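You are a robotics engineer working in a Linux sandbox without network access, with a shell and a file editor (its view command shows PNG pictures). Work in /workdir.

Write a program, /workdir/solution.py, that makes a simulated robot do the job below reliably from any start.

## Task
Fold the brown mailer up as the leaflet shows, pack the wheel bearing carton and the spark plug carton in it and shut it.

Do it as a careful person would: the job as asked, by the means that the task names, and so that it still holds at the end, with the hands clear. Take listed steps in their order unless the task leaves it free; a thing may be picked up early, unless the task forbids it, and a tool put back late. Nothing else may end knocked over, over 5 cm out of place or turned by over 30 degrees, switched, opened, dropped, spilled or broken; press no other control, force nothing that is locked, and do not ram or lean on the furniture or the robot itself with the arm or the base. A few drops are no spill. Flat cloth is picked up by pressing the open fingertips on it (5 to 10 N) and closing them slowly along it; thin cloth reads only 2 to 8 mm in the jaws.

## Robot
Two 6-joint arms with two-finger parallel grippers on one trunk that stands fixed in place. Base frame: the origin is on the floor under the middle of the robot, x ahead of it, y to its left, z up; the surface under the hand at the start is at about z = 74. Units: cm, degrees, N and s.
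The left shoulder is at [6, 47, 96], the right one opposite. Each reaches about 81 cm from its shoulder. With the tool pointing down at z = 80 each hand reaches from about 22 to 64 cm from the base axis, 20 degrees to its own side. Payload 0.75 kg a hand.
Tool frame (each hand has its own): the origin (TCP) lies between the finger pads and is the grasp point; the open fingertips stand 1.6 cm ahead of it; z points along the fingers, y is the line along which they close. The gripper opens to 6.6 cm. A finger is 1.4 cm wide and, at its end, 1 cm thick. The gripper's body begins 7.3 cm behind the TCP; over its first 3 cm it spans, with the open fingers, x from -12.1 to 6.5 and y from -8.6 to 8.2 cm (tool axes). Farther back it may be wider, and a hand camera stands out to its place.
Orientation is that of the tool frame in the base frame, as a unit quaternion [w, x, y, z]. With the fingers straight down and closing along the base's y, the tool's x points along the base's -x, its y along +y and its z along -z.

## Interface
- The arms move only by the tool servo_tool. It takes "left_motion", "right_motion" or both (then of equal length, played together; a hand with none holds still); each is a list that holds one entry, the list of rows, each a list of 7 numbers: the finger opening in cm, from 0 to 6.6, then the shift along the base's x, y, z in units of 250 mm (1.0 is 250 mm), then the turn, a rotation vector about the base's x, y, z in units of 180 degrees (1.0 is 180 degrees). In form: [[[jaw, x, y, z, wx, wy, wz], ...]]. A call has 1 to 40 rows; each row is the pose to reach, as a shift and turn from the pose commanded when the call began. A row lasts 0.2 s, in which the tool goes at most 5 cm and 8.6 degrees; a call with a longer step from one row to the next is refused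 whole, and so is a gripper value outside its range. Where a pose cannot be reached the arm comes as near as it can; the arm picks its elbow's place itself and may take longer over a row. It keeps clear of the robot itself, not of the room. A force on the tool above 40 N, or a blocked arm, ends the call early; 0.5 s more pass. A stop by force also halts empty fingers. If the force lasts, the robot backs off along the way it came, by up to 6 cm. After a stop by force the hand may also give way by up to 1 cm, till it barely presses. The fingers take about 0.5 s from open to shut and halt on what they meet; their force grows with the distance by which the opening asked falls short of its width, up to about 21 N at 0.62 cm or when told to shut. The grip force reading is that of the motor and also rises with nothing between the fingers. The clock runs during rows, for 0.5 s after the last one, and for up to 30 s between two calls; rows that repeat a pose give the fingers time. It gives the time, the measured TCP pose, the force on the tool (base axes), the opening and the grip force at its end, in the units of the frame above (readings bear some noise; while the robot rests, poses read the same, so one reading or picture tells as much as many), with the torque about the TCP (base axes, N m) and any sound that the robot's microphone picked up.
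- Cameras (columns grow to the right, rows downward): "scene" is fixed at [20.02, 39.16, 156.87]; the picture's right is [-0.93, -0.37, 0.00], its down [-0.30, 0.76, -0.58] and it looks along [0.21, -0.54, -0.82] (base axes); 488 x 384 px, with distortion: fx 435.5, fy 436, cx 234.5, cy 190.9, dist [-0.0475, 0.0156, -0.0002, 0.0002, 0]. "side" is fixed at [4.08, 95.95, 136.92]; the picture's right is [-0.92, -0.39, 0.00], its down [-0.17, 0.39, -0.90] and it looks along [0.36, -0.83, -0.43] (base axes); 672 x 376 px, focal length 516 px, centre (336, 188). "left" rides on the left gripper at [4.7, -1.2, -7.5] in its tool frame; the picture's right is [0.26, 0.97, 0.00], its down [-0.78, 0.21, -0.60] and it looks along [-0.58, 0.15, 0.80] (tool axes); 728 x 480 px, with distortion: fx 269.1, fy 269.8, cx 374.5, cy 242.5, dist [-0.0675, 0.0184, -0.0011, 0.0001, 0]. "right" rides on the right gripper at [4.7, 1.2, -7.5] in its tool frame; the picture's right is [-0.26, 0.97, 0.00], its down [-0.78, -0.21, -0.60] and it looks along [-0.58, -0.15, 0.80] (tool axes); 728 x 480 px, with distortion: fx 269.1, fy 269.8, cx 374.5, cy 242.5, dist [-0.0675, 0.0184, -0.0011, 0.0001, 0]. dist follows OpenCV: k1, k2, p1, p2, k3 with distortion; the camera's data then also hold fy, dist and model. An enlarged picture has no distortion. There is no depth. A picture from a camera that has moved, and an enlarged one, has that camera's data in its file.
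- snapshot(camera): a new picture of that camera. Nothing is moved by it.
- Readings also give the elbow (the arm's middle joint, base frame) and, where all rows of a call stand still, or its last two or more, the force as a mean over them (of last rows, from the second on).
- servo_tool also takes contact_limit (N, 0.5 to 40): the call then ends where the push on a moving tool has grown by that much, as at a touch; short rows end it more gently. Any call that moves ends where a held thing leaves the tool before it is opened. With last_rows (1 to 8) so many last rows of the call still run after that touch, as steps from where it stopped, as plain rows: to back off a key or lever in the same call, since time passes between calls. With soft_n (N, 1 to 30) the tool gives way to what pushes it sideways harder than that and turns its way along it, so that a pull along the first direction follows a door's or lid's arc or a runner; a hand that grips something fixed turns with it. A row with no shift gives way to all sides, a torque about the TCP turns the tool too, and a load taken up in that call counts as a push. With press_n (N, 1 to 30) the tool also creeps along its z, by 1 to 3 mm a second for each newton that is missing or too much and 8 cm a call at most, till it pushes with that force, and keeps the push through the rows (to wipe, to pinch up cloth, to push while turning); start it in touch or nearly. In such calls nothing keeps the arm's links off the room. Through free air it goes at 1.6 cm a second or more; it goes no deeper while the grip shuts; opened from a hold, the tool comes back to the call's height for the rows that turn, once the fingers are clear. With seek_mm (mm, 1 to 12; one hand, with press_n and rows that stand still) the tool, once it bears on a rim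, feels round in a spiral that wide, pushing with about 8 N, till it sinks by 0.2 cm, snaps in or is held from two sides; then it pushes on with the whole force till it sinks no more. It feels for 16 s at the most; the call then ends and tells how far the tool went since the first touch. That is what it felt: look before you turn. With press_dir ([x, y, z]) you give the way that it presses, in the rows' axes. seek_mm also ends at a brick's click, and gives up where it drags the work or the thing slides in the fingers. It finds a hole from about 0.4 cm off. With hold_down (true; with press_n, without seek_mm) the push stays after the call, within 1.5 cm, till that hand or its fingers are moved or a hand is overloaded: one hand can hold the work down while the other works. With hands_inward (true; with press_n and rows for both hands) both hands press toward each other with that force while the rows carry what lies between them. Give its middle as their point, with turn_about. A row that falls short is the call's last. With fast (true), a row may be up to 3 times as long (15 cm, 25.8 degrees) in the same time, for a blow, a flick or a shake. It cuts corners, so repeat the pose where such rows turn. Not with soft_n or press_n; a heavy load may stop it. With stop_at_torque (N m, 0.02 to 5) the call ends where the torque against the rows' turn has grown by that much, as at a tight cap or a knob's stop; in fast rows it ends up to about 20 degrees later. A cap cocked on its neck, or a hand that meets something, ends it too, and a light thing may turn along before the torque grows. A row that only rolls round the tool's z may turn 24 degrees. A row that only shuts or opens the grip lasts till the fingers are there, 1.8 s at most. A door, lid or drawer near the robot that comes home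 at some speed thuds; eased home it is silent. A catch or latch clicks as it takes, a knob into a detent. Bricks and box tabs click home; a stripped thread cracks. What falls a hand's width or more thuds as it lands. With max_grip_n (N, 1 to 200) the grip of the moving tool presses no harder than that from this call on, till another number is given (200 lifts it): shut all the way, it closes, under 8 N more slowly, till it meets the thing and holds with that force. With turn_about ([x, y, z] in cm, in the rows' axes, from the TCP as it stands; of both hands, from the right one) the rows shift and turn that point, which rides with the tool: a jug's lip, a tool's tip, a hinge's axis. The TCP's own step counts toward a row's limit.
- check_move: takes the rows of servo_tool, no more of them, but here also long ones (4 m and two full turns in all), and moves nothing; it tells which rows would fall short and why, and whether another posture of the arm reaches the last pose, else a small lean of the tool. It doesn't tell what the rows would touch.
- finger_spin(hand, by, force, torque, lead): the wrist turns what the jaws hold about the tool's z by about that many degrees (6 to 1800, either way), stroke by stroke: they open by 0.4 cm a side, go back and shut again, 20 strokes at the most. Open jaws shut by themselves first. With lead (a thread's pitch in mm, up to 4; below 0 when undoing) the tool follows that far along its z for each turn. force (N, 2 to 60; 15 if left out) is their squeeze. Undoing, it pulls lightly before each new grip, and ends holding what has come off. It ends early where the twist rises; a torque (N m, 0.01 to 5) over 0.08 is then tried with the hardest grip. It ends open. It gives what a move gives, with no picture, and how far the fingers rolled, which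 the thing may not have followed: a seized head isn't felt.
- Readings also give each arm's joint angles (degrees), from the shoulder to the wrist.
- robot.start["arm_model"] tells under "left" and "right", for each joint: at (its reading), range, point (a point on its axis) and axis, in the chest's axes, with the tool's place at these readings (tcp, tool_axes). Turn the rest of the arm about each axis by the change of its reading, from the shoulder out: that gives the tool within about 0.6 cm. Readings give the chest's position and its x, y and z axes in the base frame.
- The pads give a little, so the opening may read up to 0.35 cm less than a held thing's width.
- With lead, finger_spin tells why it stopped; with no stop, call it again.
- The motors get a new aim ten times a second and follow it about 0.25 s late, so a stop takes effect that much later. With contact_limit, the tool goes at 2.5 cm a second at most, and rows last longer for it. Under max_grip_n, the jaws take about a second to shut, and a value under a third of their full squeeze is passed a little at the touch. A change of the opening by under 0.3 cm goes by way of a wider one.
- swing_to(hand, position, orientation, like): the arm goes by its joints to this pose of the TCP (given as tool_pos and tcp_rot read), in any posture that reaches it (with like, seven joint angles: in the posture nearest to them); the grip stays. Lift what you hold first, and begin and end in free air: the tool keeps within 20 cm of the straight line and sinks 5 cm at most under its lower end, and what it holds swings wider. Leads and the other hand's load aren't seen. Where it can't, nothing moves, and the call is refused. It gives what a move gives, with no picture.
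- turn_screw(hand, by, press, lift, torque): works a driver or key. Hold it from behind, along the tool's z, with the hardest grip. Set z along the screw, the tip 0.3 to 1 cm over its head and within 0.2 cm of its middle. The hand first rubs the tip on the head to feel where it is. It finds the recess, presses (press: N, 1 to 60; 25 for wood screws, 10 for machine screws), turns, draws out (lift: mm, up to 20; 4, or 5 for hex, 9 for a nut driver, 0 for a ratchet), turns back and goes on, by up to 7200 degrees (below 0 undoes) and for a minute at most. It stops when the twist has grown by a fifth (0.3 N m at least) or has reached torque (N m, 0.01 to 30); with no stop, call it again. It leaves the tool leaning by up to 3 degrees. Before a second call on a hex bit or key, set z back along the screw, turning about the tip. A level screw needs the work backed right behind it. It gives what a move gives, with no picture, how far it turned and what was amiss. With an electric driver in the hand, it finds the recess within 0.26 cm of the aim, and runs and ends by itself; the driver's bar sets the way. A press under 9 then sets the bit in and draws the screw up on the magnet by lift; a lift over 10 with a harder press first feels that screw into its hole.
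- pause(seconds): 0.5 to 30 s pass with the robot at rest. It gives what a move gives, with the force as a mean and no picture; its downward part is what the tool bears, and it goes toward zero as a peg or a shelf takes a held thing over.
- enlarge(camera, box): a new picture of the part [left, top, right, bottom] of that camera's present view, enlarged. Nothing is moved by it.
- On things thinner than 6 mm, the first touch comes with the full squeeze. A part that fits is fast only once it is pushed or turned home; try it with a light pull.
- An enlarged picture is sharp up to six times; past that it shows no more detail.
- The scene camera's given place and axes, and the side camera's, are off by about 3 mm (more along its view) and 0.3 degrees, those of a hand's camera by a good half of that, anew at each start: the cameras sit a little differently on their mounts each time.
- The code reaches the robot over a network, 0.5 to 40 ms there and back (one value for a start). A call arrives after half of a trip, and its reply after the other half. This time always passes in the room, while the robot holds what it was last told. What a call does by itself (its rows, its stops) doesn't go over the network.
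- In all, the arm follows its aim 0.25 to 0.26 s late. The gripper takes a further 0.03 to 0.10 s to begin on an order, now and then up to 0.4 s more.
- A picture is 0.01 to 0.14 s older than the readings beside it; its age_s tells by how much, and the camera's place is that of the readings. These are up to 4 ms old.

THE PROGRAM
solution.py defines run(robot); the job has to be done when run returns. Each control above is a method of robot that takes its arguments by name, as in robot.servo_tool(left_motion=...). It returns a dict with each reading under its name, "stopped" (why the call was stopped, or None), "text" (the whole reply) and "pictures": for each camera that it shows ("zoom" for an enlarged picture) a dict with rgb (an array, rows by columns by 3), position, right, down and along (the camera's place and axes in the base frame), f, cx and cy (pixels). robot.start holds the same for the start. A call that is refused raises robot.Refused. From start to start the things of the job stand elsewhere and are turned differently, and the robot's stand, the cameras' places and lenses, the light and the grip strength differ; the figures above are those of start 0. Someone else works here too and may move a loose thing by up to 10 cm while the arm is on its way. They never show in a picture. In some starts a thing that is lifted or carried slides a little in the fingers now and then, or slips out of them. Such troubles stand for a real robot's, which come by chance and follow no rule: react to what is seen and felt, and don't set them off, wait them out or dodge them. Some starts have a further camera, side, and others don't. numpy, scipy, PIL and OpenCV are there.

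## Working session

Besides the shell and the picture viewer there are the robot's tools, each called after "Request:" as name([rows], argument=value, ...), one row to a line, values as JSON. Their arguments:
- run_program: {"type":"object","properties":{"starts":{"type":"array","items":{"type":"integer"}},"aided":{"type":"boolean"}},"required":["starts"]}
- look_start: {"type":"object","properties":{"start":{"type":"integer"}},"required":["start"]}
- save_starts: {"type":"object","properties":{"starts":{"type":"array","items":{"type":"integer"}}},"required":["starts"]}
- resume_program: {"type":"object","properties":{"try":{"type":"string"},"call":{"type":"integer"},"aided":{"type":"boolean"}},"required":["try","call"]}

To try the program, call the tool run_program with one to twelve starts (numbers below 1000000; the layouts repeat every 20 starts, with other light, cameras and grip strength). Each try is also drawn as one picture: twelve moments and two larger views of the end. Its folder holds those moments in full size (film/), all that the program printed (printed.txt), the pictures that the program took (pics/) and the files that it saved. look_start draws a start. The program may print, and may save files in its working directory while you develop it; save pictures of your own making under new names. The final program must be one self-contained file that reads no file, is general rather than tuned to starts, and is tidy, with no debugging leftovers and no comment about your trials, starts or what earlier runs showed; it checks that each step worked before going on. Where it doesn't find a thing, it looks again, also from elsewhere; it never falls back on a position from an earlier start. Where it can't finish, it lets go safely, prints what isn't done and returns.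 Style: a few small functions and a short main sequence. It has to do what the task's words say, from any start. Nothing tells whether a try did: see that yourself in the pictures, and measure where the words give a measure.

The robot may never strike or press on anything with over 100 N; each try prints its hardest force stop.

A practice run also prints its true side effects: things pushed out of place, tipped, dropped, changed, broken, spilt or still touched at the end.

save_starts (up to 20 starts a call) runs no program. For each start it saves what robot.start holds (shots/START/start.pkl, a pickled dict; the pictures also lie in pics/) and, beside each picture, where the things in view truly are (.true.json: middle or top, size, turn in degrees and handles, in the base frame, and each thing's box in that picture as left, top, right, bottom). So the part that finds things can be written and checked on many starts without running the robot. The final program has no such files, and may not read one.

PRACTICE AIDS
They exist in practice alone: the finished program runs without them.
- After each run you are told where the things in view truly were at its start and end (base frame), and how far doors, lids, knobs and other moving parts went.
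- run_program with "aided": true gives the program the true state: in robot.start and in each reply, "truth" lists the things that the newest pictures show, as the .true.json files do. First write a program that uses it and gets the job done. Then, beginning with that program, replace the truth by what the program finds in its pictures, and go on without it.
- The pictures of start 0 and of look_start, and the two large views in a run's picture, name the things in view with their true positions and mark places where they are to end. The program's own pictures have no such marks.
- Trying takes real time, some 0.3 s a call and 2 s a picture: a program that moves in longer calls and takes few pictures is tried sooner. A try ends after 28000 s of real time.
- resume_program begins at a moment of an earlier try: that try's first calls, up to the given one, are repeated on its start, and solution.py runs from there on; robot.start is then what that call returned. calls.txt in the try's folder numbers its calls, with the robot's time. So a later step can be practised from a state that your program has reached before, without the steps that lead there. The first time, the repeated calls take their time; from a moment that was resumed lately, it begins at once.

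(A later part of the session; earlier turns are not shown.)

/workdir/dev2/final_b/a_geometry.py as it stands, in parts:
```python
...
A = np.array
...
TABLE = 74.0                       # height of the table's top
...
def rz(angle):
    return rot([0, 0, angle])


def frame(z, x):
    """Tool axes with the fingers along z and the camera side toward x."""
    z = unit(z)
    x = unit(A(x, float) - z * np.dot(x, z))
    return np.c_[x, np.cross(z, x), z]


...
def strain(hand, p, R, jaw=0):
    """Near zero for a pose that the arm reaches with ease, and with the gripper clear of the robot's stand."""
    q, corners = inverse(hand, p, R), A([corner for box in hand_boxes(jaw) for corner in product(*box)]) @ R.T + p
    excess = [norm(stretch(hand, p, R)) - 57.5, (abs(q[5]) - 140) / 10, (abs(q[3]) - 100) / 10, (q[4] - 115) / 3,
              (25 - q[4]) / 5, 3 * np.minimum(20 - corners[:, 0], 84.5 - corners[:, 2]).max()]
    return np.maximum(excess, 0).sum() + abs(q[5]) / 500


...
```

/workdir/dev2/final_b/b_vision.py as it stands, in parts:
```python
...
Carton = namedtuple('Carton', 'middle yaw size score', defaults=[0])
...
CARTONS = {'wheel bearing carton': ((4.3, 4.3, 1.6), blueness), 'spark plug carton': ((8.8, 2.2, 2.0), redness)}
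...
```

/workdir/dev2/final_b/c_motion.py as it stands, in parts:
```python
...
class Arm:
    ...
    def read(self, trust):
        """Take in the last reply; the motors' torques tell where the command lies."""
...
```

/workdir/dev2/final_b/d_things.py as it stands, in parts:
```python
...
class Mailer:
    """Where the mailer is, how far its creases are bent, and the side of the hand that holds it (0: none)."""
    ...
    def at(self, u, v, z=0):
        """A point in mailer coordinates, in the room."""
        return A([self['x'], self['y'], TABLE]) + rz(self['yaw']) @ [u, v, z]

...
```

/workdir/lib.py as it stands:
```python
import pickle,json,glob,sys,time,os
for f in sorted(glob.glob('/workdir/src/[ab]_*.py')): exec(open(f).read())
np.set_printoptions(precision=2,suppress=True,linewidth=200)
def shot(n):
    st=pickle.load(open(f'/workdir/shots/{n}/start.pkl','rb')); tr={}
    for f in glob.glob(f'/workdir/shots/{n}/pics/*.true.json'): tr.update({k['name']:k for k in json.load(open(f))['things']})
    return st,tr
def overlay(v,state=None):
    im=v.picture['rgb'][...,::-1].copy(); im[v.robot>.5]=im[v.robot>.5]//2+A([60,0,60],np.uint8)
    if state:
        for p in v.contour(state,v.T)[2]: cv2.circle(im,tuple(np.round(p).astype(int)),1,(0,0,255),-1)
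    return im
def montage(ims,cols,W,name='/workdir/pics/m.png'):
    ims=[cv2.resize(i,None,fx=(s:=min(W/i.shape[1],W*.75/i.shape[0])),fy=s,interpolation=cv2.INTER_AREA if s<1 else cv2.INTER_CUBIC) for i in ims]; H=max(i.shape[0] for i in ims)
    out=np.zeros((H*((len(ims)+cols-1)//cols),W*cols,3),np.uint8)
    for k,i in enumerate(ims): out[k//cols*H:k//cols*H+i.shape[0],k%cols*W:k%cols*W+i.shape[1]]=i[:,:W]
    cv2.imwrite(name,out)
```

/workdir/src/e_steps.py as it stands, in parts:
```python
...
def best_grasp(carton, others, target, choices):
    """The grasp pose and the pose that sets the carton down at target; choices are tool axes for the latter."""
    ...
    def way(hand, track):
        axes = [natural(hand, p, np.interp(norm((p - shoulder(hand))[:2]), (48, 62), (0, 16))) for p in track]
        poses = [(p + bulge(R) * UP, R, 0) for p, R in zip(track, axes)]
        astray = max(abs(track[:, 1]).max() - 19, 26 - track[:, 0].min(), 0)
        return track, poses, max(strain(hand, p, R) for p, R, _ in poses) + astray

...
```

Request:
run_program(starts=[97,91,87], aided=true)

```text
start 97: the program ran to its end; ended at 361 s after 289 calls; force stops 0; side effects: none; picture: runs/066_start97/film.png
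truly, at the start (base frame, cm): brown mailer middle [42.1, 11.3, 74.1], turned -159.0 degrees; wheel bearing carton middle [41.1, -21.5, 74.8], turned -74.0 degrees; brown mailer inside top [42.3, 11.0, 74.2], turned -159.0 degrees; spark plug carton middle [31.9, -21.0, 75.0], turned -16.0 degrees; brown mailer front wall middle [39.4, 18.4, 74.1], turned to 0.0 degrees (shut 90.0, open 0.0); brown mailer right front ear middle [29.9, 14.5, 74.1], turned to -0.0 degrees (shut 90.0, open 0.0); brown mailer right lid wing middle [38.3, -6.2, 74.1], turned to 0.0 degrees (shut 90.0, open 0.0); brown mailer left front ear middle [49.1, 21.9, 74.1], turned to -0.0 degrees (shut 90.0, open 0.0); brown mailer right outer wall middle [31.4, 7.2, 74.1], turned to -0.0 degrees (shut 90.0, open 0.0); brown mailer right back ear middle [35.2, 0.8, 74.1], turned to 0.0 degrees (shut 90.0, open 0.0); brown mailer right wall top middle [28.4, 6.0, 74.1], turned to -0.0 degrees (shut 90.0, open 0.0); brown mailer back wall middle [44.9, 4.3, 74.1], turned to -0.0 degrees (shut 90.0, open 0.0); brown mailer left outer wall middle [52.9, 15.5, 74.1], turned to -0.0 degrees (shut 90.0, open 0.0); brown mailer right inner wall middle [25.5, 4.9, 74.1], turned to -0.0 degrees (shut 90.0, open 0.0); brown mailer left wall top middle [55.9, 16.7, 74.1], turned to -0.0 degrees (shut 90.0, open 0.0); brown mailer tuck flap middle [50.1, -9.3, 74.1], turned to -0.0 degrees (shut 90.0, open 0.0)
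truly, at the end (base frame, cm): brown mailer middle [42.1, 11.3, 74.1], turned -159.0 degrees; wheel bearing carton middle [25.7, -27.9, 74.8], turned -92.0 degrees; brown mailer inside top [42.3, 11.0, 74.2], turned -159.0 degrees; spark plug carton middle [47.0, -27.0, 75.0], turned 1.0 degrees; brown mailer front wall middle [39.4, 18.4, 74.1], turned to 0.0 degrees (shut 90.0, open 0.0); brown mailer right front ear middle [29.9, 14.5, 74.1], turned to -0.0 degrees (shut 90.0, open 0.0); brown mailer left front ear middle [49.1, 21.9, 74.1], turned to -0.0 degrees (shut 90.0, open 0.0); brown mailer right outer wall middle [31.4, 7.2, 74.1], turned to -0.0 degrees (shut 90.0, open 0.0); folded work t-shirt middle [45.2, 40.5, 76.9], turned -89.0 degrees; brown mailer right wall top middle [28.4, 6.0, 74.1], turned to -0.0 degrees (shut 90.0, open 0.0); brown mailer left outer wall middle [52.9, 15.5, 74.1], turned to -0.0 degrees (shut 90.0, open 0.0); brown mailer right inner wall middle [25.5, 4.9, 74.1], turned to -0.0 degrees (shut 90.0, open 0.0); folded work t-shirt middle [44.7, 40.7, 74.9], turned -91.0 degrees; brown mailer back wall middle [44.9, 4.3, 74.1], turned to -0.0 degrees (shut 90.0, open 0.0); brown mailer right back ear middle [35.2, 0.8, 74.1], turned to 0.0 degrees (shut 90.0, open 0.0); brown mailer left wall top middle [55.9, 16.7, 74.1], turned to -0.0 degrees (shut 90.0, open 0.0)
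truly, parts that move: brown mailer front wall turns from 90 (shut) to 0 (open) degrees: 0 at the start, 0 to 0 on the way, 0 at the end; brown mailer right front ear turns from 90 (shut) to 0 (open) degrees: -0 at the start, -0 to -0 on the way, -0 at the end; brown mailer right lid wing turns from 90 (shut) to 0 (open) degrees: 0 at the start, 0 to 0 on the way, 0 at the end; brown mailer left front ear turns from 90 (shut) to 0 (open) degrees: -0 at the start, -0 to -0 on the way, -0 at the end; brown mailer right outer wall turns from 90 (shut) to 0 (open) degrees: -0 at the start, -0 to -0 on the way, -0 at the end; brown mailer right back ear turns from 90 (shut) to 0 (open) degrees: 0 at the start, 0 to 0 on the way, 0 at the end; brown mailer right wall top turns from 90 (shut) to 0 (open) degrees: -0 at the start, -0 to -0 on the way, -0 at the end; brown mailer back wall turns from 90 (shut) to 0 (open) degrees: -0 at the start, -0 to -0 on the way, -0 at the end
ark [ 47.  -27.1] e0.1,0 s1.07  
  end at [47.0, -27.0, 75.0] 1.0 0
The mailer is packed and shut.

start 91: the program ran to its end; ended at 380 s after 304 calls; force stops 0; side effects: none; picture: runs/066_start91/film.png
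truly, at the start (base frame, cm): brown mailer middle [33.5, 6.5, 74.1], turned -157.0 degrees; wheel bearing carton middle [52.8, -19.2, 74.8], turned -123.0 degrees; brown mailer inside top [33.6, 6.1, 74.2], turned -157.0 degrees; spark plug carton middle [22.8, -23.7, 75.0], turned -111.0 degrees; brown mailer tuck flap middle [42.2, -13.8, 74.1], turned to -0.0 degrees (shut 90.0, open 0.0); brown mailer right lid wing middle [30.3, -11.2, 74.1], turned to 0.0 degrees (shut 90.0, open 0.0); brown mailer front wall middle [30.5, 13.4, 74.1], turned to 0.0 degrees (shut 90.0, open 0.0); brown mailer left front ear middle [40.0, 17.3, 74.1], turned to -0.0 degrees (shut 90.0, open 0.0); brown mailer back wall middle [36.4, -0.4, 74.1], turned to -0.0 degrees (shut 90.0, open 0.0); brown mailer left outer wall middle [44.1, 11.1, 74.1], turned to -0.0 degrees (shut 90.0, open 0.0); brown mailer lid middle [39.4, -7.3, 74.1], turned to -0.0 degrees (shut 90.0, open 0.0); brown mailer right front ear middle [21.1, 9.2, 74.1], turned to -0.0 degrees (shut 90.0, open 0.0); brown mailer left back ear middle [45.8, 3.8, 74.1], turned to 0.0 degrees (shut 90.0, open 0.0); brown mailer left wall top middle [47.0, 12.3, 74.1], turned to -0.0 degrees (shut 90.0, open 0.0); brown mailer right outer wall middle [22.8, 2.0, 74.1], turned to -0.0 degrees (shut 90.0, open 0.0); brown mailer right back ear middle [26.9, -4.3, 74.1], turned to 0.0 degrees (shut 90.0, open 0.0)
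truly, at the end (base frame, cm): brown mailer middle [33.5, 6.5, 74.1], turned -157.0 degrees; wheel bearing carton middle [54.4, -27.1, 74.8], turned -89.0 degrees; brown mailer inside top [33.6, 6.1, 74.2], turned -157.0 degrees; spark plug carton middle [28.4, -26.9, 75.0], turned 179.0 degrees; brown mailer left front ear middle [40.0, 17.3, 74.1], turned to -0.0 degrees (shut 90.0, open 0.0); brown mailer front wall middle [30.5, 13.4, 74.1], turned to 0.0 degrees (shut 90.0, open 0.0); brown mailer left outer wall middle [44.1, 11.1, 74.1], turned to -0.0 degrees (shut 90.0, open 0.0); brown mailer left wall top middle [47.0, 12.3, 74.1], turned to -0.0 degrees (shut 90.0, open 0.0); brown mailer left inner wall middle [49.9, 13.5, 74.1], turned to -0.0 degrees (shut 90.0, open 0.0); brown mailer tuck flap middle [42.2, -13.8, 74.1], turned to -0.0 degrees (shut 90.0, open 0.0); brown mailer right front ear middle [21.1, 9.2, 74.1], turned to -0.0 degrees (shut 90.0, open 0.0); brown mailer left back ear middle [45.8, 3.8, 74.1], turned to 0.0 degrees (shut 90.0, open 0.0); folded work t-shirt middle [40.2, 45.5, 76.9], turned -89.0 degrees; brown mailer back wall middle [36.4, -0.4, 74.1], turned to -0.0 degrees (shut 90.0, open 0.0); brown mailer right lid wing middle [30.3, -11.2, 74.1], turned to 0.0 degrees (shut 90.0, open 0.0); brown mailer right outer wall middle [22.8, 2.0, 74.1], turned to -0.0 degrees (shut 90.0, open 0.0)
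truly, parts that move: brown mailer tuck flap turns from 90 (shut) to 0 (open) degrees: -0 at the start, -0 to -0 on the way, -0 at the end; brown mailer right lid wing turns from 90 (shut) to 0 (open) degrees: 0 at the start, 0 to 0 on the way, 0 at the end; brown mailer front wall turns from 90 (shut) to 0 (open) degrees: 0 at the start, 0 to 0 on the way, 0 at the end; brown mailer left front ear turns from 90 (shut) to 0 (open) degrees: -0 at the start, -0 to -0 on the way, -0 at the end; brown mailer back wall turns from 90 (shut) to 0 (open) degrees: -0 at the start, -0 to -0 on the way, -0 at the end; brown mailer left outer wall turns from 90 (shut) to 0 (open) degrees: -0 at the start, -0 to -0 on the way, -0 at the end; brown mailer lid turns from 90 (shut) to 0 (open) degrees: -0 at the start, -0 to -0 on the way, -0 at the end; brown mailer right front ear turns from 90 (shut) to 0 (open) degrees: -0 at the start, -0 to -0 on the way, -0 at the end
k [ 29.  -26.7] e0.2,0 s0.96  
  end at [28.4, -26.9, 75.0] 179.0 0
The mailer is packed and shut.

start 87: the program ran to its end; ended at 418 s after 348 calls; force stops 0; side effects: none; picture: runs/066_start87/film.png
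truly, at the start (base frame, cm): brown mailer middle [36.2, 5.3, 74.1], turned -59.0 degrees; wheel bearing carton middle [41.9, -13.5, 74.9], turned 121.0 degrees; brown mailer inside top [36.6, 5.5, 74.2], turned -59.0 degrees; spark plug carton middle [52.3, -23.1, 75.0], turned -100.0 degrees; brown mailer left outer wall middle [30.2, 15.1, 74.1], turned to -0.0 degrees (shut 90.0, open 0.0); brown mailer back wall middle [42.7, 9.2, 74.1], turned to -0.0 degrees (shut 90.0, open 0.0); brown mailer front wall middle [29.8, 1.4, 74.1], turned to 0.0 degrees (shut 90.0, open 0.0); brown mailer left back ear middle [37.1, 17.9, 74.1], turned to 0.0 degrees (shut 90.0, open 0.0); brown mailer right front ear middle [35.3, -7.4, 74.1], turned to 0.0 degrees (shut 90.0, open 0.0); brown mailer left front ear middle [24.6, 10.2, 74.1], turned to 0.0 degrees (shut 90.0, open 0.0); brown mailer left wall top middle [28.6, 17.9, 74.1], turned to -0.0 degrees (shut 90.0, open 0.0); brown mailer right inner wall middle [45.6, -9.9, 74.1], turned to 0.0 degrees (shut 90.0, open 0.0); brown mailer right wall top middle [43.9, -7.3, 74.1], turned to -0.0 degrees (shut 90.0, open 0.0); brown mailer left inner wall middle [26.9, 20.5, 74.1], turned to -0.0 degrees (shut 90.0, open 0.0); brown mailer right outer wall middle [42.3, -4.6, 74.1], turned to -0.0 degrees (shut 90.0, open 0.0); brown mailer lid middle [49.0, 13.1, 74.1], turned to 0.0 degrees (shut 90.0, open 0.0)
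truly, at the end (base frame, cm): brown mailer middle [36.2, 5.3, 74.1], turned -59.0 degrees; wheel bearing carton middle [27.6, -27.5, 74.8], turned 90.0 degrees; brown mailer inside top [36.6, 5.5, 74.2], turned -59.0 degrees; spark plug carton middle [46.6, -27.6, 75.0], turned -1.0 degrees; brown mailer left back ear middle [37.1, 18.0, 74.1], turned to 0.0 degrees (shut 90.0, open 0.0); brown mailer left wall top middle [28.6, 17.9, 74.1], turned to -0.0 degrees (shut 90.0, open 0.0); brown mailer left outer wall middle [30.2, 15.1, 74.1], turned to 0.0 degrees (shut 90.0, open 0.0); brown mailer left inner wall middle [26.9, 20.5, 74.1], turned to -0.0 degrees (shut 90.0, open 0.0); brown mailer left lid wing middle [43.9, 21.6, 74.1], turned to 0.0 degrees (shut 90.0, open 0.0); brown mailer back wall middle [42.7, 9.2, 74.1], turned to -0.0 degrees (shut 90.0, open 0.0); brown mailer left front ear middle [24.6, 10.3, 74.1], turned to 0.0 degrees (shut 90.0, open 0.0); brown mailer lid middle [49.0, 13.1, 74.1], turned to 0.0 degrees (shut 90.0, open 0.0); brown mailer tuck flap middle [55.1, 16.8, 74.1], turned to 0.0 degrees (shut 90.0, open 0.0); brown mailer front wall middle [29.8, 1.4, 74.1], turned to 0.0 degrees (shut 90.0, open 0.0); folded work t-shirt middle [40.2, 45.5, 76.9], turned -89.0 degrees; brown mailer right inner wall middle [45.6, -9.9, 74.1], turned to 0.1 degrees (shut 90.0, open 0.0)
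truly, parts that move: brown mailer left outer wall turns from 90 (shut) to 0 (open) degrees: -0 at the start, -0 to -0 on the way, 0 at the end; brown mailer back wall turns from 90 (shut) to 0 (open) degrees: -0 at the start, -0 to -0 on the way, -0 at the end; brown mailer front wall turns from 90 (shut) to 0 (open) degrees: 0 at the start, 0 to 0 on the way, 0 at the end; brown mailer left back ear turns from 90 (shut) to 0 (open) degrees: 0 at the start, 0 to 0 on the way, 0 at the end; brown mailer right front ear turns from 90 (shut) to 0 (open) degrees: 0 at the start, 0 to 0 on the way, 0 at the end; brown mailer left front ear turns from 90 (shut) to 0 (open) degrees: 0 at the start, 0 to 0 on the way, 0 at the end; brown mailer left wall top turns from 90 (shut) to 0 (open) degrees: -0 at the start, -0 to -0 on the way, -0 at the end; brown mailer right inner wall turns from 90 (shut) to 0 (open) degrees: 0 at the start, 0 to 0.1 on the way, 0.1 at the end
rk [ 46.9 -27. ] e0.5,0 s0.79  
  end at [46.6, -27.6, 75.0] -1.0 0
The mailer is packed and shut.
```

```bash
cd /workdir && for s in 97 91 87; do echo "#### $s"; grep -v '^\s*$' runs/066_start$s/printed.txt | grep -v 'survey' | cut -c1-200 | sed 's/^  cartons/ c/' | sed -n '/CASE/,$p' | awk '/^GO/{g=1} /^CASE/{g=0} g||!/^ c/' | head -60; done
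```

```text
#### 97
CASE spark plug carton 90 20.8
  # gripped spark plug carton 2.11
  .pressed t147 [l0.0/2N/j6.6 r0.5/19N/j0.0] x=42.1 y=11.3 yaw=-159 
  .dragged t150 [l0.0/0N/j6.6 r0.8/13N/j0.0]  
  now at [21.9, -22.8, 75.0] 90.0 0
GO
 c wheel [ 55.2 -26.8] e0.2,0 s1.09   spark [ 21.8 -22.9] e0.2,0 s0.79  
 c wheel none [55.3, -26.8, 74.8] spark [ 22.  -22.8] e0.1,1 s0.80  
  .pressed t167 [l0.0/1N/j6.6 r0.5/21N/j0.0]  
  .dragged t170 [l0.0/0N/j6.6 r0.7/18N/j0.0]  
 c wheel [ 55.2 -26.8] e0.2,0 s1.10   spark [ 27.3 -24.7] e0.1,-1 s0.99  
 c wheel [ 55.2 -27. ] e0.2,0 s0.67   spark [ 27.2 -24.7] e0.1,1 s1.13  
  # gripped spark plug carton 2.1
 c wheel [ 55.2 -26.8] e0.2,0 s1.10   spark [ 47.  -27.1] e0.0,-1 s1.15  
  end at [46.9, -27.0, 75.0] -179.0 0
CASE wheel bearing carton 25 20.9
  # gripped wheel bearing carton 4.19
  .pressed t238 [l0.0/1N/j6.6 r0.5/16N/j0.0]  
  .dragged t241 [l0.0/1N/j6.6 r0.7/13N/j0.0]  
  now at [21.8, -20.8, 74.8] -65.0 0
GO
 c wheel [ 21.8 -20.8] e0.1,3 s0.74   spark [ 47.  -27.1] e0.1,-1 s1.14  
 c wheel [ 21.8 -20.7] e0.2,-1 s0.86   spark [ 46.9 -27.4] e0.2,-2 s0.62  
  .pressed t258 [l0.0/0N/j6.6 r0.5/18N/j0.0]  
  .dragged t261 [l0.0/1N/j6.6 r0.7/19N/j0.0]  
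 c wheel [ 27.3 -22.7] e0.2,1 s0.91   spark [ 47.  -27.1] e0.1,0 s1.15  
 c wheel [ 27.4 -22.8] e0.1,2 s0.94   spark [ 46.9 -27.3] e0.1,-1 s0.81  
  # gripped wheel bearing carton 4.21
 c wheel [ 28.  -27.2] e0.2,-1 s1.10   spark [ 47.  -27.1] e0.1,-1 s1.13  
  end at [28.0, -27.2, 74.8] -91.0 0
CASE spark plug carton 100 20.6
  # gripped spark plug carton 2.09
  .pressed t325 [l0.0/1N/j6.6 r1.5/30N/j0.0]  
  .dragged t328 [l0.0/0N/j6.6 r0.5/13N/j0.0]  
  now at [23.7, -21.9, 75.0] -41.0 0
GO
 c wheel [ 25.8 -27.8] e0.1,-2 s1.05   spark [ 23.8 -22. ] e0.1,-1 s0.84  
 c wheel [ 25.9 -27.8] e0.1,-2 s1.02   spark [ 23.6 -21.9] e0.2,0 s0.86  
  # gripped spark plug carton 2.11
 c wheel [ 25.7 -28. ] e0.1,-2 s1.07   spark [ 47.  -27.1] e0.1,0 s1.07  
  end at [47.0, -27.0, 75.0] 1.0 0
The mailer is packed and shut.
#### 91
CASE spark plug carton 60 20.7
  # gripped spark plug carton 2.09
  .pressed t148 [l0.0/1N/j6.6 r0.5/21N/j0.0] x=33.4 y=6.5 yaw=-157 
  .dragged t151 [l0.0/0N/j6.6 r0.7/14N/j0.0]  
  now at [20.9, -22.7, 75.0] -120.0 0
GO
 c wheel [ 55. -27.] e0.3,1 s0.95   spark [ 21.6 -22.7] e0.2,1 s0.78  
 c wheel none [54.4, -27.2, 74.8] spark [ 21.6 -22.8] e0.2,2 s0.91  
  .pressed t169 [l0.0/1N/j6.6 r0.5/21N/j0.0]  
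  .dragged t171 [l0.0/0N/j6.6 r0.7/22N/j0.0]  
 c wheel [ 55. -27.] e0.3,1 s0.95   spark [ 27.3 -24.7] e0.2,0 s0.84  
 c wheel none [54.4, -27.2, 74.8] spark [ 27.3 -24.8] e0.2,0 s1.07  
  # gripped spark plug carton 2.1
 c wheel [ 55. -27.] e0.3,1 s0.95   spark [ 29.  -26.8] e0.2,0 s0.96  
  end at [28.4, -26.9, 75.0] 179.0 0
CASE wheel bearing carton 40 21
  # gripped wheel bearing carton 4.2
  .pressed t235 [l0.0/1N/j6.6 r0.5/22N/j0.0]  
  .dragged t238 [l0.0/1N/j6.6 r0.8/14N/j0.0]  
  now at [21.3, -20.5, 74.8] -140.0 0
GO
 c wheel [ 21.8 -20.6] e0.1,2 s0.72   spark [ 29.  -26.8] e0.2,1 s0.97  
 c wheel [ 22.  -20.7] e0.3,0 s1.00   spark [ 29.  -27.1] e0.2,3 s0.86  
  .pressed t255 [l0.0/2N/j6.6 r0.5/20N/j0.0]  
  .dragged t258 [l0.0/1N/j6.6 r0.8/22N/j0.0]  
 c wheel [ 26.8 -22.6] e0.1,0 s0.79   spark [ 29.  -26.8] e0.2,0 s0.95  
 c wheel [ 27.  -22.7] e0.2,0 s1.04   spark [ 29. -27.] e0.1,2 s0.93  
  # gripped wheel bearing carton 4.22
 c wheel [ 54.9 -27. ] e0.2,0 s0.92   spark [ 29.  -26.8] e0.2,0 s0.97  
  end at [54.4, -27.1, 74.8] -89.0 0
CASE spark plug carton 85 20.7
  # gripped spark plug carton 2.08
  .pressed t325 [l0.0/2N/j6.6 r0.5/21N/j0.0]  
  .dragged t328 [l0.0/1N/j6.6 r0.8/15N/j0.0]  
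  now at [21.1, -22.5, 75.0] -96.0 0
GO
 c wheel [ 54.9 -27. ] e0.2,2 s0.91   spark [ 21.7 -22.4] e0.2,2 s0.82  
 c wheel none [54.4, -27.1, 74.8] spark [ 21.8 -22.5] e0.2,1 s0.95  
  .pressed t346 [l0.0/1N/j6.6 r0.5/23N/j0.0]  
  .dragged t348 [l0.0/0N/j6.6 r0.7/22N/j0.0]  
 c wheel [ 54.9 -27. ] e0.2,1 s0.91   spark [ 27.2 -24.4] e0.2,1 s0.86  
 c wheel [ 55.1 -27.2] e0.2,3 s0.57   spark [ 27.3 -24.6] e0.2,1 s1.07  
  # gripped spark plug carton 2.09
 c wheel [ 54.9 -27. ] e0.2,0 s0.92   spark [ 29.  -26.7] e0.2,0 s0.96  
  end at [28.4, -26.9, 75.0] 179.0 0
The mailer is packed and shut.
#### 87
CASE spark plug carton 90 20.8
  # gripped spark plug carton 2.1
  .pressed t156 [l0.0/1N/j6.6 r1.5/32N/j0.0] x=36.2 y=5.3 yaw=-59 
  .dragged t159 [l0.0/1N/j6.6 r2.4/22N/j0.0]  
  now at [21.6, -22.6, 75.9] -86.0 12
GO
 c wheel [ 21.4 -28.4] e0.6,-1 s0.70   spark [ 21.2 -22.6] e0.5,0 s0.60  12
 c wheel [ 19.5 -25. ] e3.5,-6 s0.59 !  spark [ 22.  -22.6] e0.5,0 s0.71  12
  .pressed t176 [l0.0/1N/j6.6 r1.6/38N/j0.0]  
  .dragged t178 [l0.0/0N/j6.6 r0.5/12N/j0.0]  
 c wheel [ 21.3 -29. ] e0.6,0 s0.74   spark [ 22.2 -23. ] e0.4,-2 s0.62  
 c wheel [ 21.4 -29. ] e0.7,-1 s0.76   spark [ 22.2 -23.1] e0.5,1 s0.80  
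  # gripped spark plug carton 2.18
 c wheel [ 21.1 -29. ] e0.5,-2 s0.72   spark [ 47.  -26.9] e0.4,-1 s0.77  
  end at [46.7, -27.4, 75.0] -1.0 0
CASE wheel bearing carton 25 20.9
  TEXT t228 ["right hand out of reach, approached as far as the arm can: row 1 (row 1: the arm would meet the robot's body; short by 0.8 cm and 0.0 degrees)"]
  TEXT t229 ["right hand out of reach, approached as far as the arm can: row 1 (row 1: the arm would meet the robot's body; short by 3.1 cm and 0.0 degrees)"]
  TEXT t230 ["right hand out of reach, approached as far as the arm can: row 1 (row 1: the arm would meet the robot's body; short by 3.0 cm and 1.0 degrees)"]
  TEXT t230 ["right hand out of reach, approached as far as the arm can: row 1 (row 1: the arm would meet the robot's body; short by 3.0 cm and 1.0 degrees)"]
  TEXT t231 ["right hand out of reach, approached as far as the arm can: row 2 (row 2: the arm would meet the robot's body; short by 3.1 cm and 0.0 degrees)"]
  # gripped wheel bearing carton 0.01
setup the carton is not in the fingers
  look a98 t247 [] y=5.6 
  TEXT t259 ["right hand out of reach, approached as far as the arm can: row 8 (row 8: the arm would meet the robot's body; short by 0.5 cm and 7.0 degrees)"]
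  TEXT t260 ["right hand out of reach, approached as far as the arm can: row 1 (row 1: the arm would meet the robot's body; short by 0.7 cm and 6.0 degrees)"]
  TEXT t261 ["right hand out of reach, approached as far as the arm can: row 1 (row 1: the arm would meet the robot's body; short by 1.5 cm and 6.0 degrees)"]
  TEXT t261 ["right hand out of reach, approached as far as the arm can: row 1 (row 1: the arm would meet the robot's body; short by 1.4 cm and 6.0 degrees)"]
  TEXT t262 ["right hand out of reach, approached as far as the arm can: row 1 (row 1: the arm would meet the robot's body; short by 1.4 cm and 6.0 degrees)"]
  TEXT t263 ["right hand out of reach, approached as far as the arm can: row 2 (row 2: the arm would meet the robot's body; short by 1.3 cm and 6.0 degrees)"]
  TEXT t264 ["right hand out of reach, approached as far as the arm can: row 3 (row 3: the arm would meet the robot's body; short by 0.8 cm and 4.0 degrees)"]
  # gripped wheel bearing carton 0.02
setup the carton is not in the fingers
  look a98 t275 []  
  TEXT t288 ["right hand out of reach, approached as far as the arm can: row 1 (row 1: the arm would meet the robot's body; short by 0.8 cm and 0.0 degrees)"]
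  TEXT t289 ["right hand out of reach, approached as far as the arm can: row 1 (row 1: the arm would meet the robot's body; short by 3.2 cm and 0.0 degrees)"]
  TEXT t289 ["right hand out of reach, approached as far as the arm can: row 1 (row 1: the arm would meet the robot's body; short by 3.2 cm and 0.0 degrees)"]
  TEXT t290 ["right hand out of reach, approached as far as the arm can: row 1 (row 1: the arm would meet the robot's body; short by 3.2 cm and 0.0 degrees)"]
  TEXT t291 ["right hand out of reach, approached as far as the arm can: row 2 (row 2: the arm would meet the robot's body; short by 3.1 cm and 1.0 degrees)"]
  # gripped wheel bearing carton 0.0
setup the carton is not in the fingers
  look a98 t302 []  
GO
 c wheel [ 21.1 -29. ] e0.4,-2 s0.73   spark [ 47.  -26.9] e0.4,-1 s0.77  
 c wheel [ 21.3 -29.1] e0.6,0 s0.82   spark [ 45.6 -24. ] e3.2,50 s0.57 ! 
  .pressed t316 [r0.6/25N/j0.0] y=5.3 
  .dragged t319 [r0.7/21N/j0.0]  
 c wheel [ 27.  -31.1] e0.6,-1 s0.73   spark [ 47.  -26.9] e0.5,0 s0.78  
 c wheel [ 26.8 -31.1] e0.5,0 s0.82   spark [ 46.7 -26.8] e0.3,-1 s0.75  
  # gripped wheel bearing carton 4.2
 c wheel [ 28.  -27.2] e0.5,-2 s0.73   spark [ 47.  -26.9] e0.5,-2 s0.78  
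  end at [27.6, -27.4, 74.8] 90.0 0
CASE spark plug carton 100 20.6
  # gripped spark plug carton 2.09
  .pressed t381 [r1.5/31N/j0.0]  
  .dragged t384 [r0.5/15N/j0.0]  
  now at [28.4, -20.8, 75.0] 94.0 0
GO
 c wheel [ 28.1 -27.2] e0.6,0 s0.73   spark [ 25.  -17.6] e4.4,-88 s0.57 ! 
 c wheel [ 27.7 -26.9] e0.3,-3 s0.63   spark [ 28.7 -20.5] e0.4,1 s0.77  
```

```bash
cd /workdir && cat > t1.py <<'EOF'
exec(open('/workdir/lib.py').read())
for f in sorted(glob.glob('/workdir/src/[cde]_*.py')): exec(open(f).read())
box=Mailer(None); box.state=dict(x=35.2,y=0,yaw=-90)
for name in CARTONS:
  size=CARTONS[name][0]; long=size[0]>5
  u, v, z, turn, tilt = (-2.4, 1.7, 2.1, 4, [29, 0, 0]) if long else (4.2, -.6, 1.1, 0, [0, -18, 0])
  R = rz(turn) @ (frame(box.way(-.15, 0, -1), box.way(1, 0, 0)) if long else frame(box.way(0, .2, -1), box.way(0, 1, 0)))
  for y in (-18,-27):
    print(name,'y',y)
    for x in (21,22.5,24,25.5,27,29,50,56,62):
        row=[]
        for yaw in (0,30,60,90,120,150) if long else (0,30,60):
            g,r=best_grasp(Carton(A([x,y,TABLE]),yaw,size),[],box.at(u,v,z),[R])
            row.append(strain('right',*g,size[1]+2.2))
        print('  ',x,np.round(row,1))
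EOF
python3 t1.py; grep -h -v '^\s*$' runs/06[14]_start*/printed.txt | sort | uniq -c
```

```text
wheel bearing carton y -18
   21 [ 2.4 10.7 10.8]
   22.5 [0.1 6.2 6.3]
   24 [0.1 1.7 1.8]
   25.5 [0.1 0.  0.1]
   27 [0.1 0.  0.1]
   29 [0.1 0.  0. ]
   50 [0.1 0.  0. ]
   56 [0.2 0.6 0.2]
   62 [3.  5.4 2.7]
wheel bearing carton y -27
   21 [ 2.4 10.7 10.8]
   22.5 [0.1 6.2 6.3]
   24 [0.1 1.7 1.8]
   25.5 [0.1 0.  0.1]
   27 [0.1 0.  0.1]
   29 [0.1 0.  0. ]
   50 [0.  0.  0.1]
   56 [0.1 0.1 0.1]
   62 [0.9 1.5 0.2]
spark plug carton y -18
   21 [0.3 6.  6.7 7.6 5.  4.3]
   22.5 [0.3 3.4 2.1 3.1 0.5 1.5]
   24 [0.3 2.2 0.1 0.1 1.7 0.2]
   25.5 [0.3 2.3 0.1 0.1 1.6 0.2]
   27 [0.3 0.1 1.9 3.1 0.2 0.2]
   29 [0.1 0.1 0.1 0.1 0.2 0.2]
   50 [0.1 0.  0.1 0.1 0.2 0.1]
   56 [0.1 0.  0.1 0.1 0.6 0.1]
   62 [0.9 0.2 1.2 0.1 0.2 0.1]
spark plug carton y -27
   21 [0.8 3.3 5.6 7.6 5.  4.3]
   22.5 [0.7 4.3 1.  3.1 0.5 1.6]
   24 [0.9 3.1 0.5 0.2 1.7 0.3]
   25.5 [1.  3.2 0.1 0.2 1.7 0.2]
   27 [1.1 1.4 0.1 0.2 0.2 0.2]
   29 [0.9 1.6 1.5 0.6 0.2 0.2]
   50 [0.1 0.  0.1 0.2 0.2 0.1]
   56 [0.1 0.  0.1 0.2 0.2 0.1]
   62 [0.  0.  0.1 0.5 1.6 0.1]
      1 Not done: set aside spark plug carton, align 0.8, raise front, raise back, fold ear 1 1, fold ear 1 -1, fold ear -1 1, fold ear -1 -1, raise side -1, roll side -1, raise side 1, roll side 1, pack wheel bearing carton, pack spark plug carton, fold tuck -1, fold wing -1, fold wing 1, shut, square front
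     19 The mailer is packed and shut.
      1 pack spark plug carton: stopped in row 6 (right hand): the held thing left the tool; the commanded pose is now the measured one
      1 raise front: the right wing crease stands at 0 degrees
      1 set aside spark plug carton: stopped in row 10 (right hand): the held thing left the tool; the commanded pose is now the measured one
      1 set aside spark plug carton: stopped in row 4 (right hand): the held thing left the tool; the commanded pose is now the measured one
      7 set aside spark plug carton: the carton is not in the fingers
      2 set aside wheel bearing carton: stopped in row 6 (right hand): the held thing left the tool; the commanded pose is now the measured one
      2 set aside wheel bearing carton: the carton is not in the fingers
```

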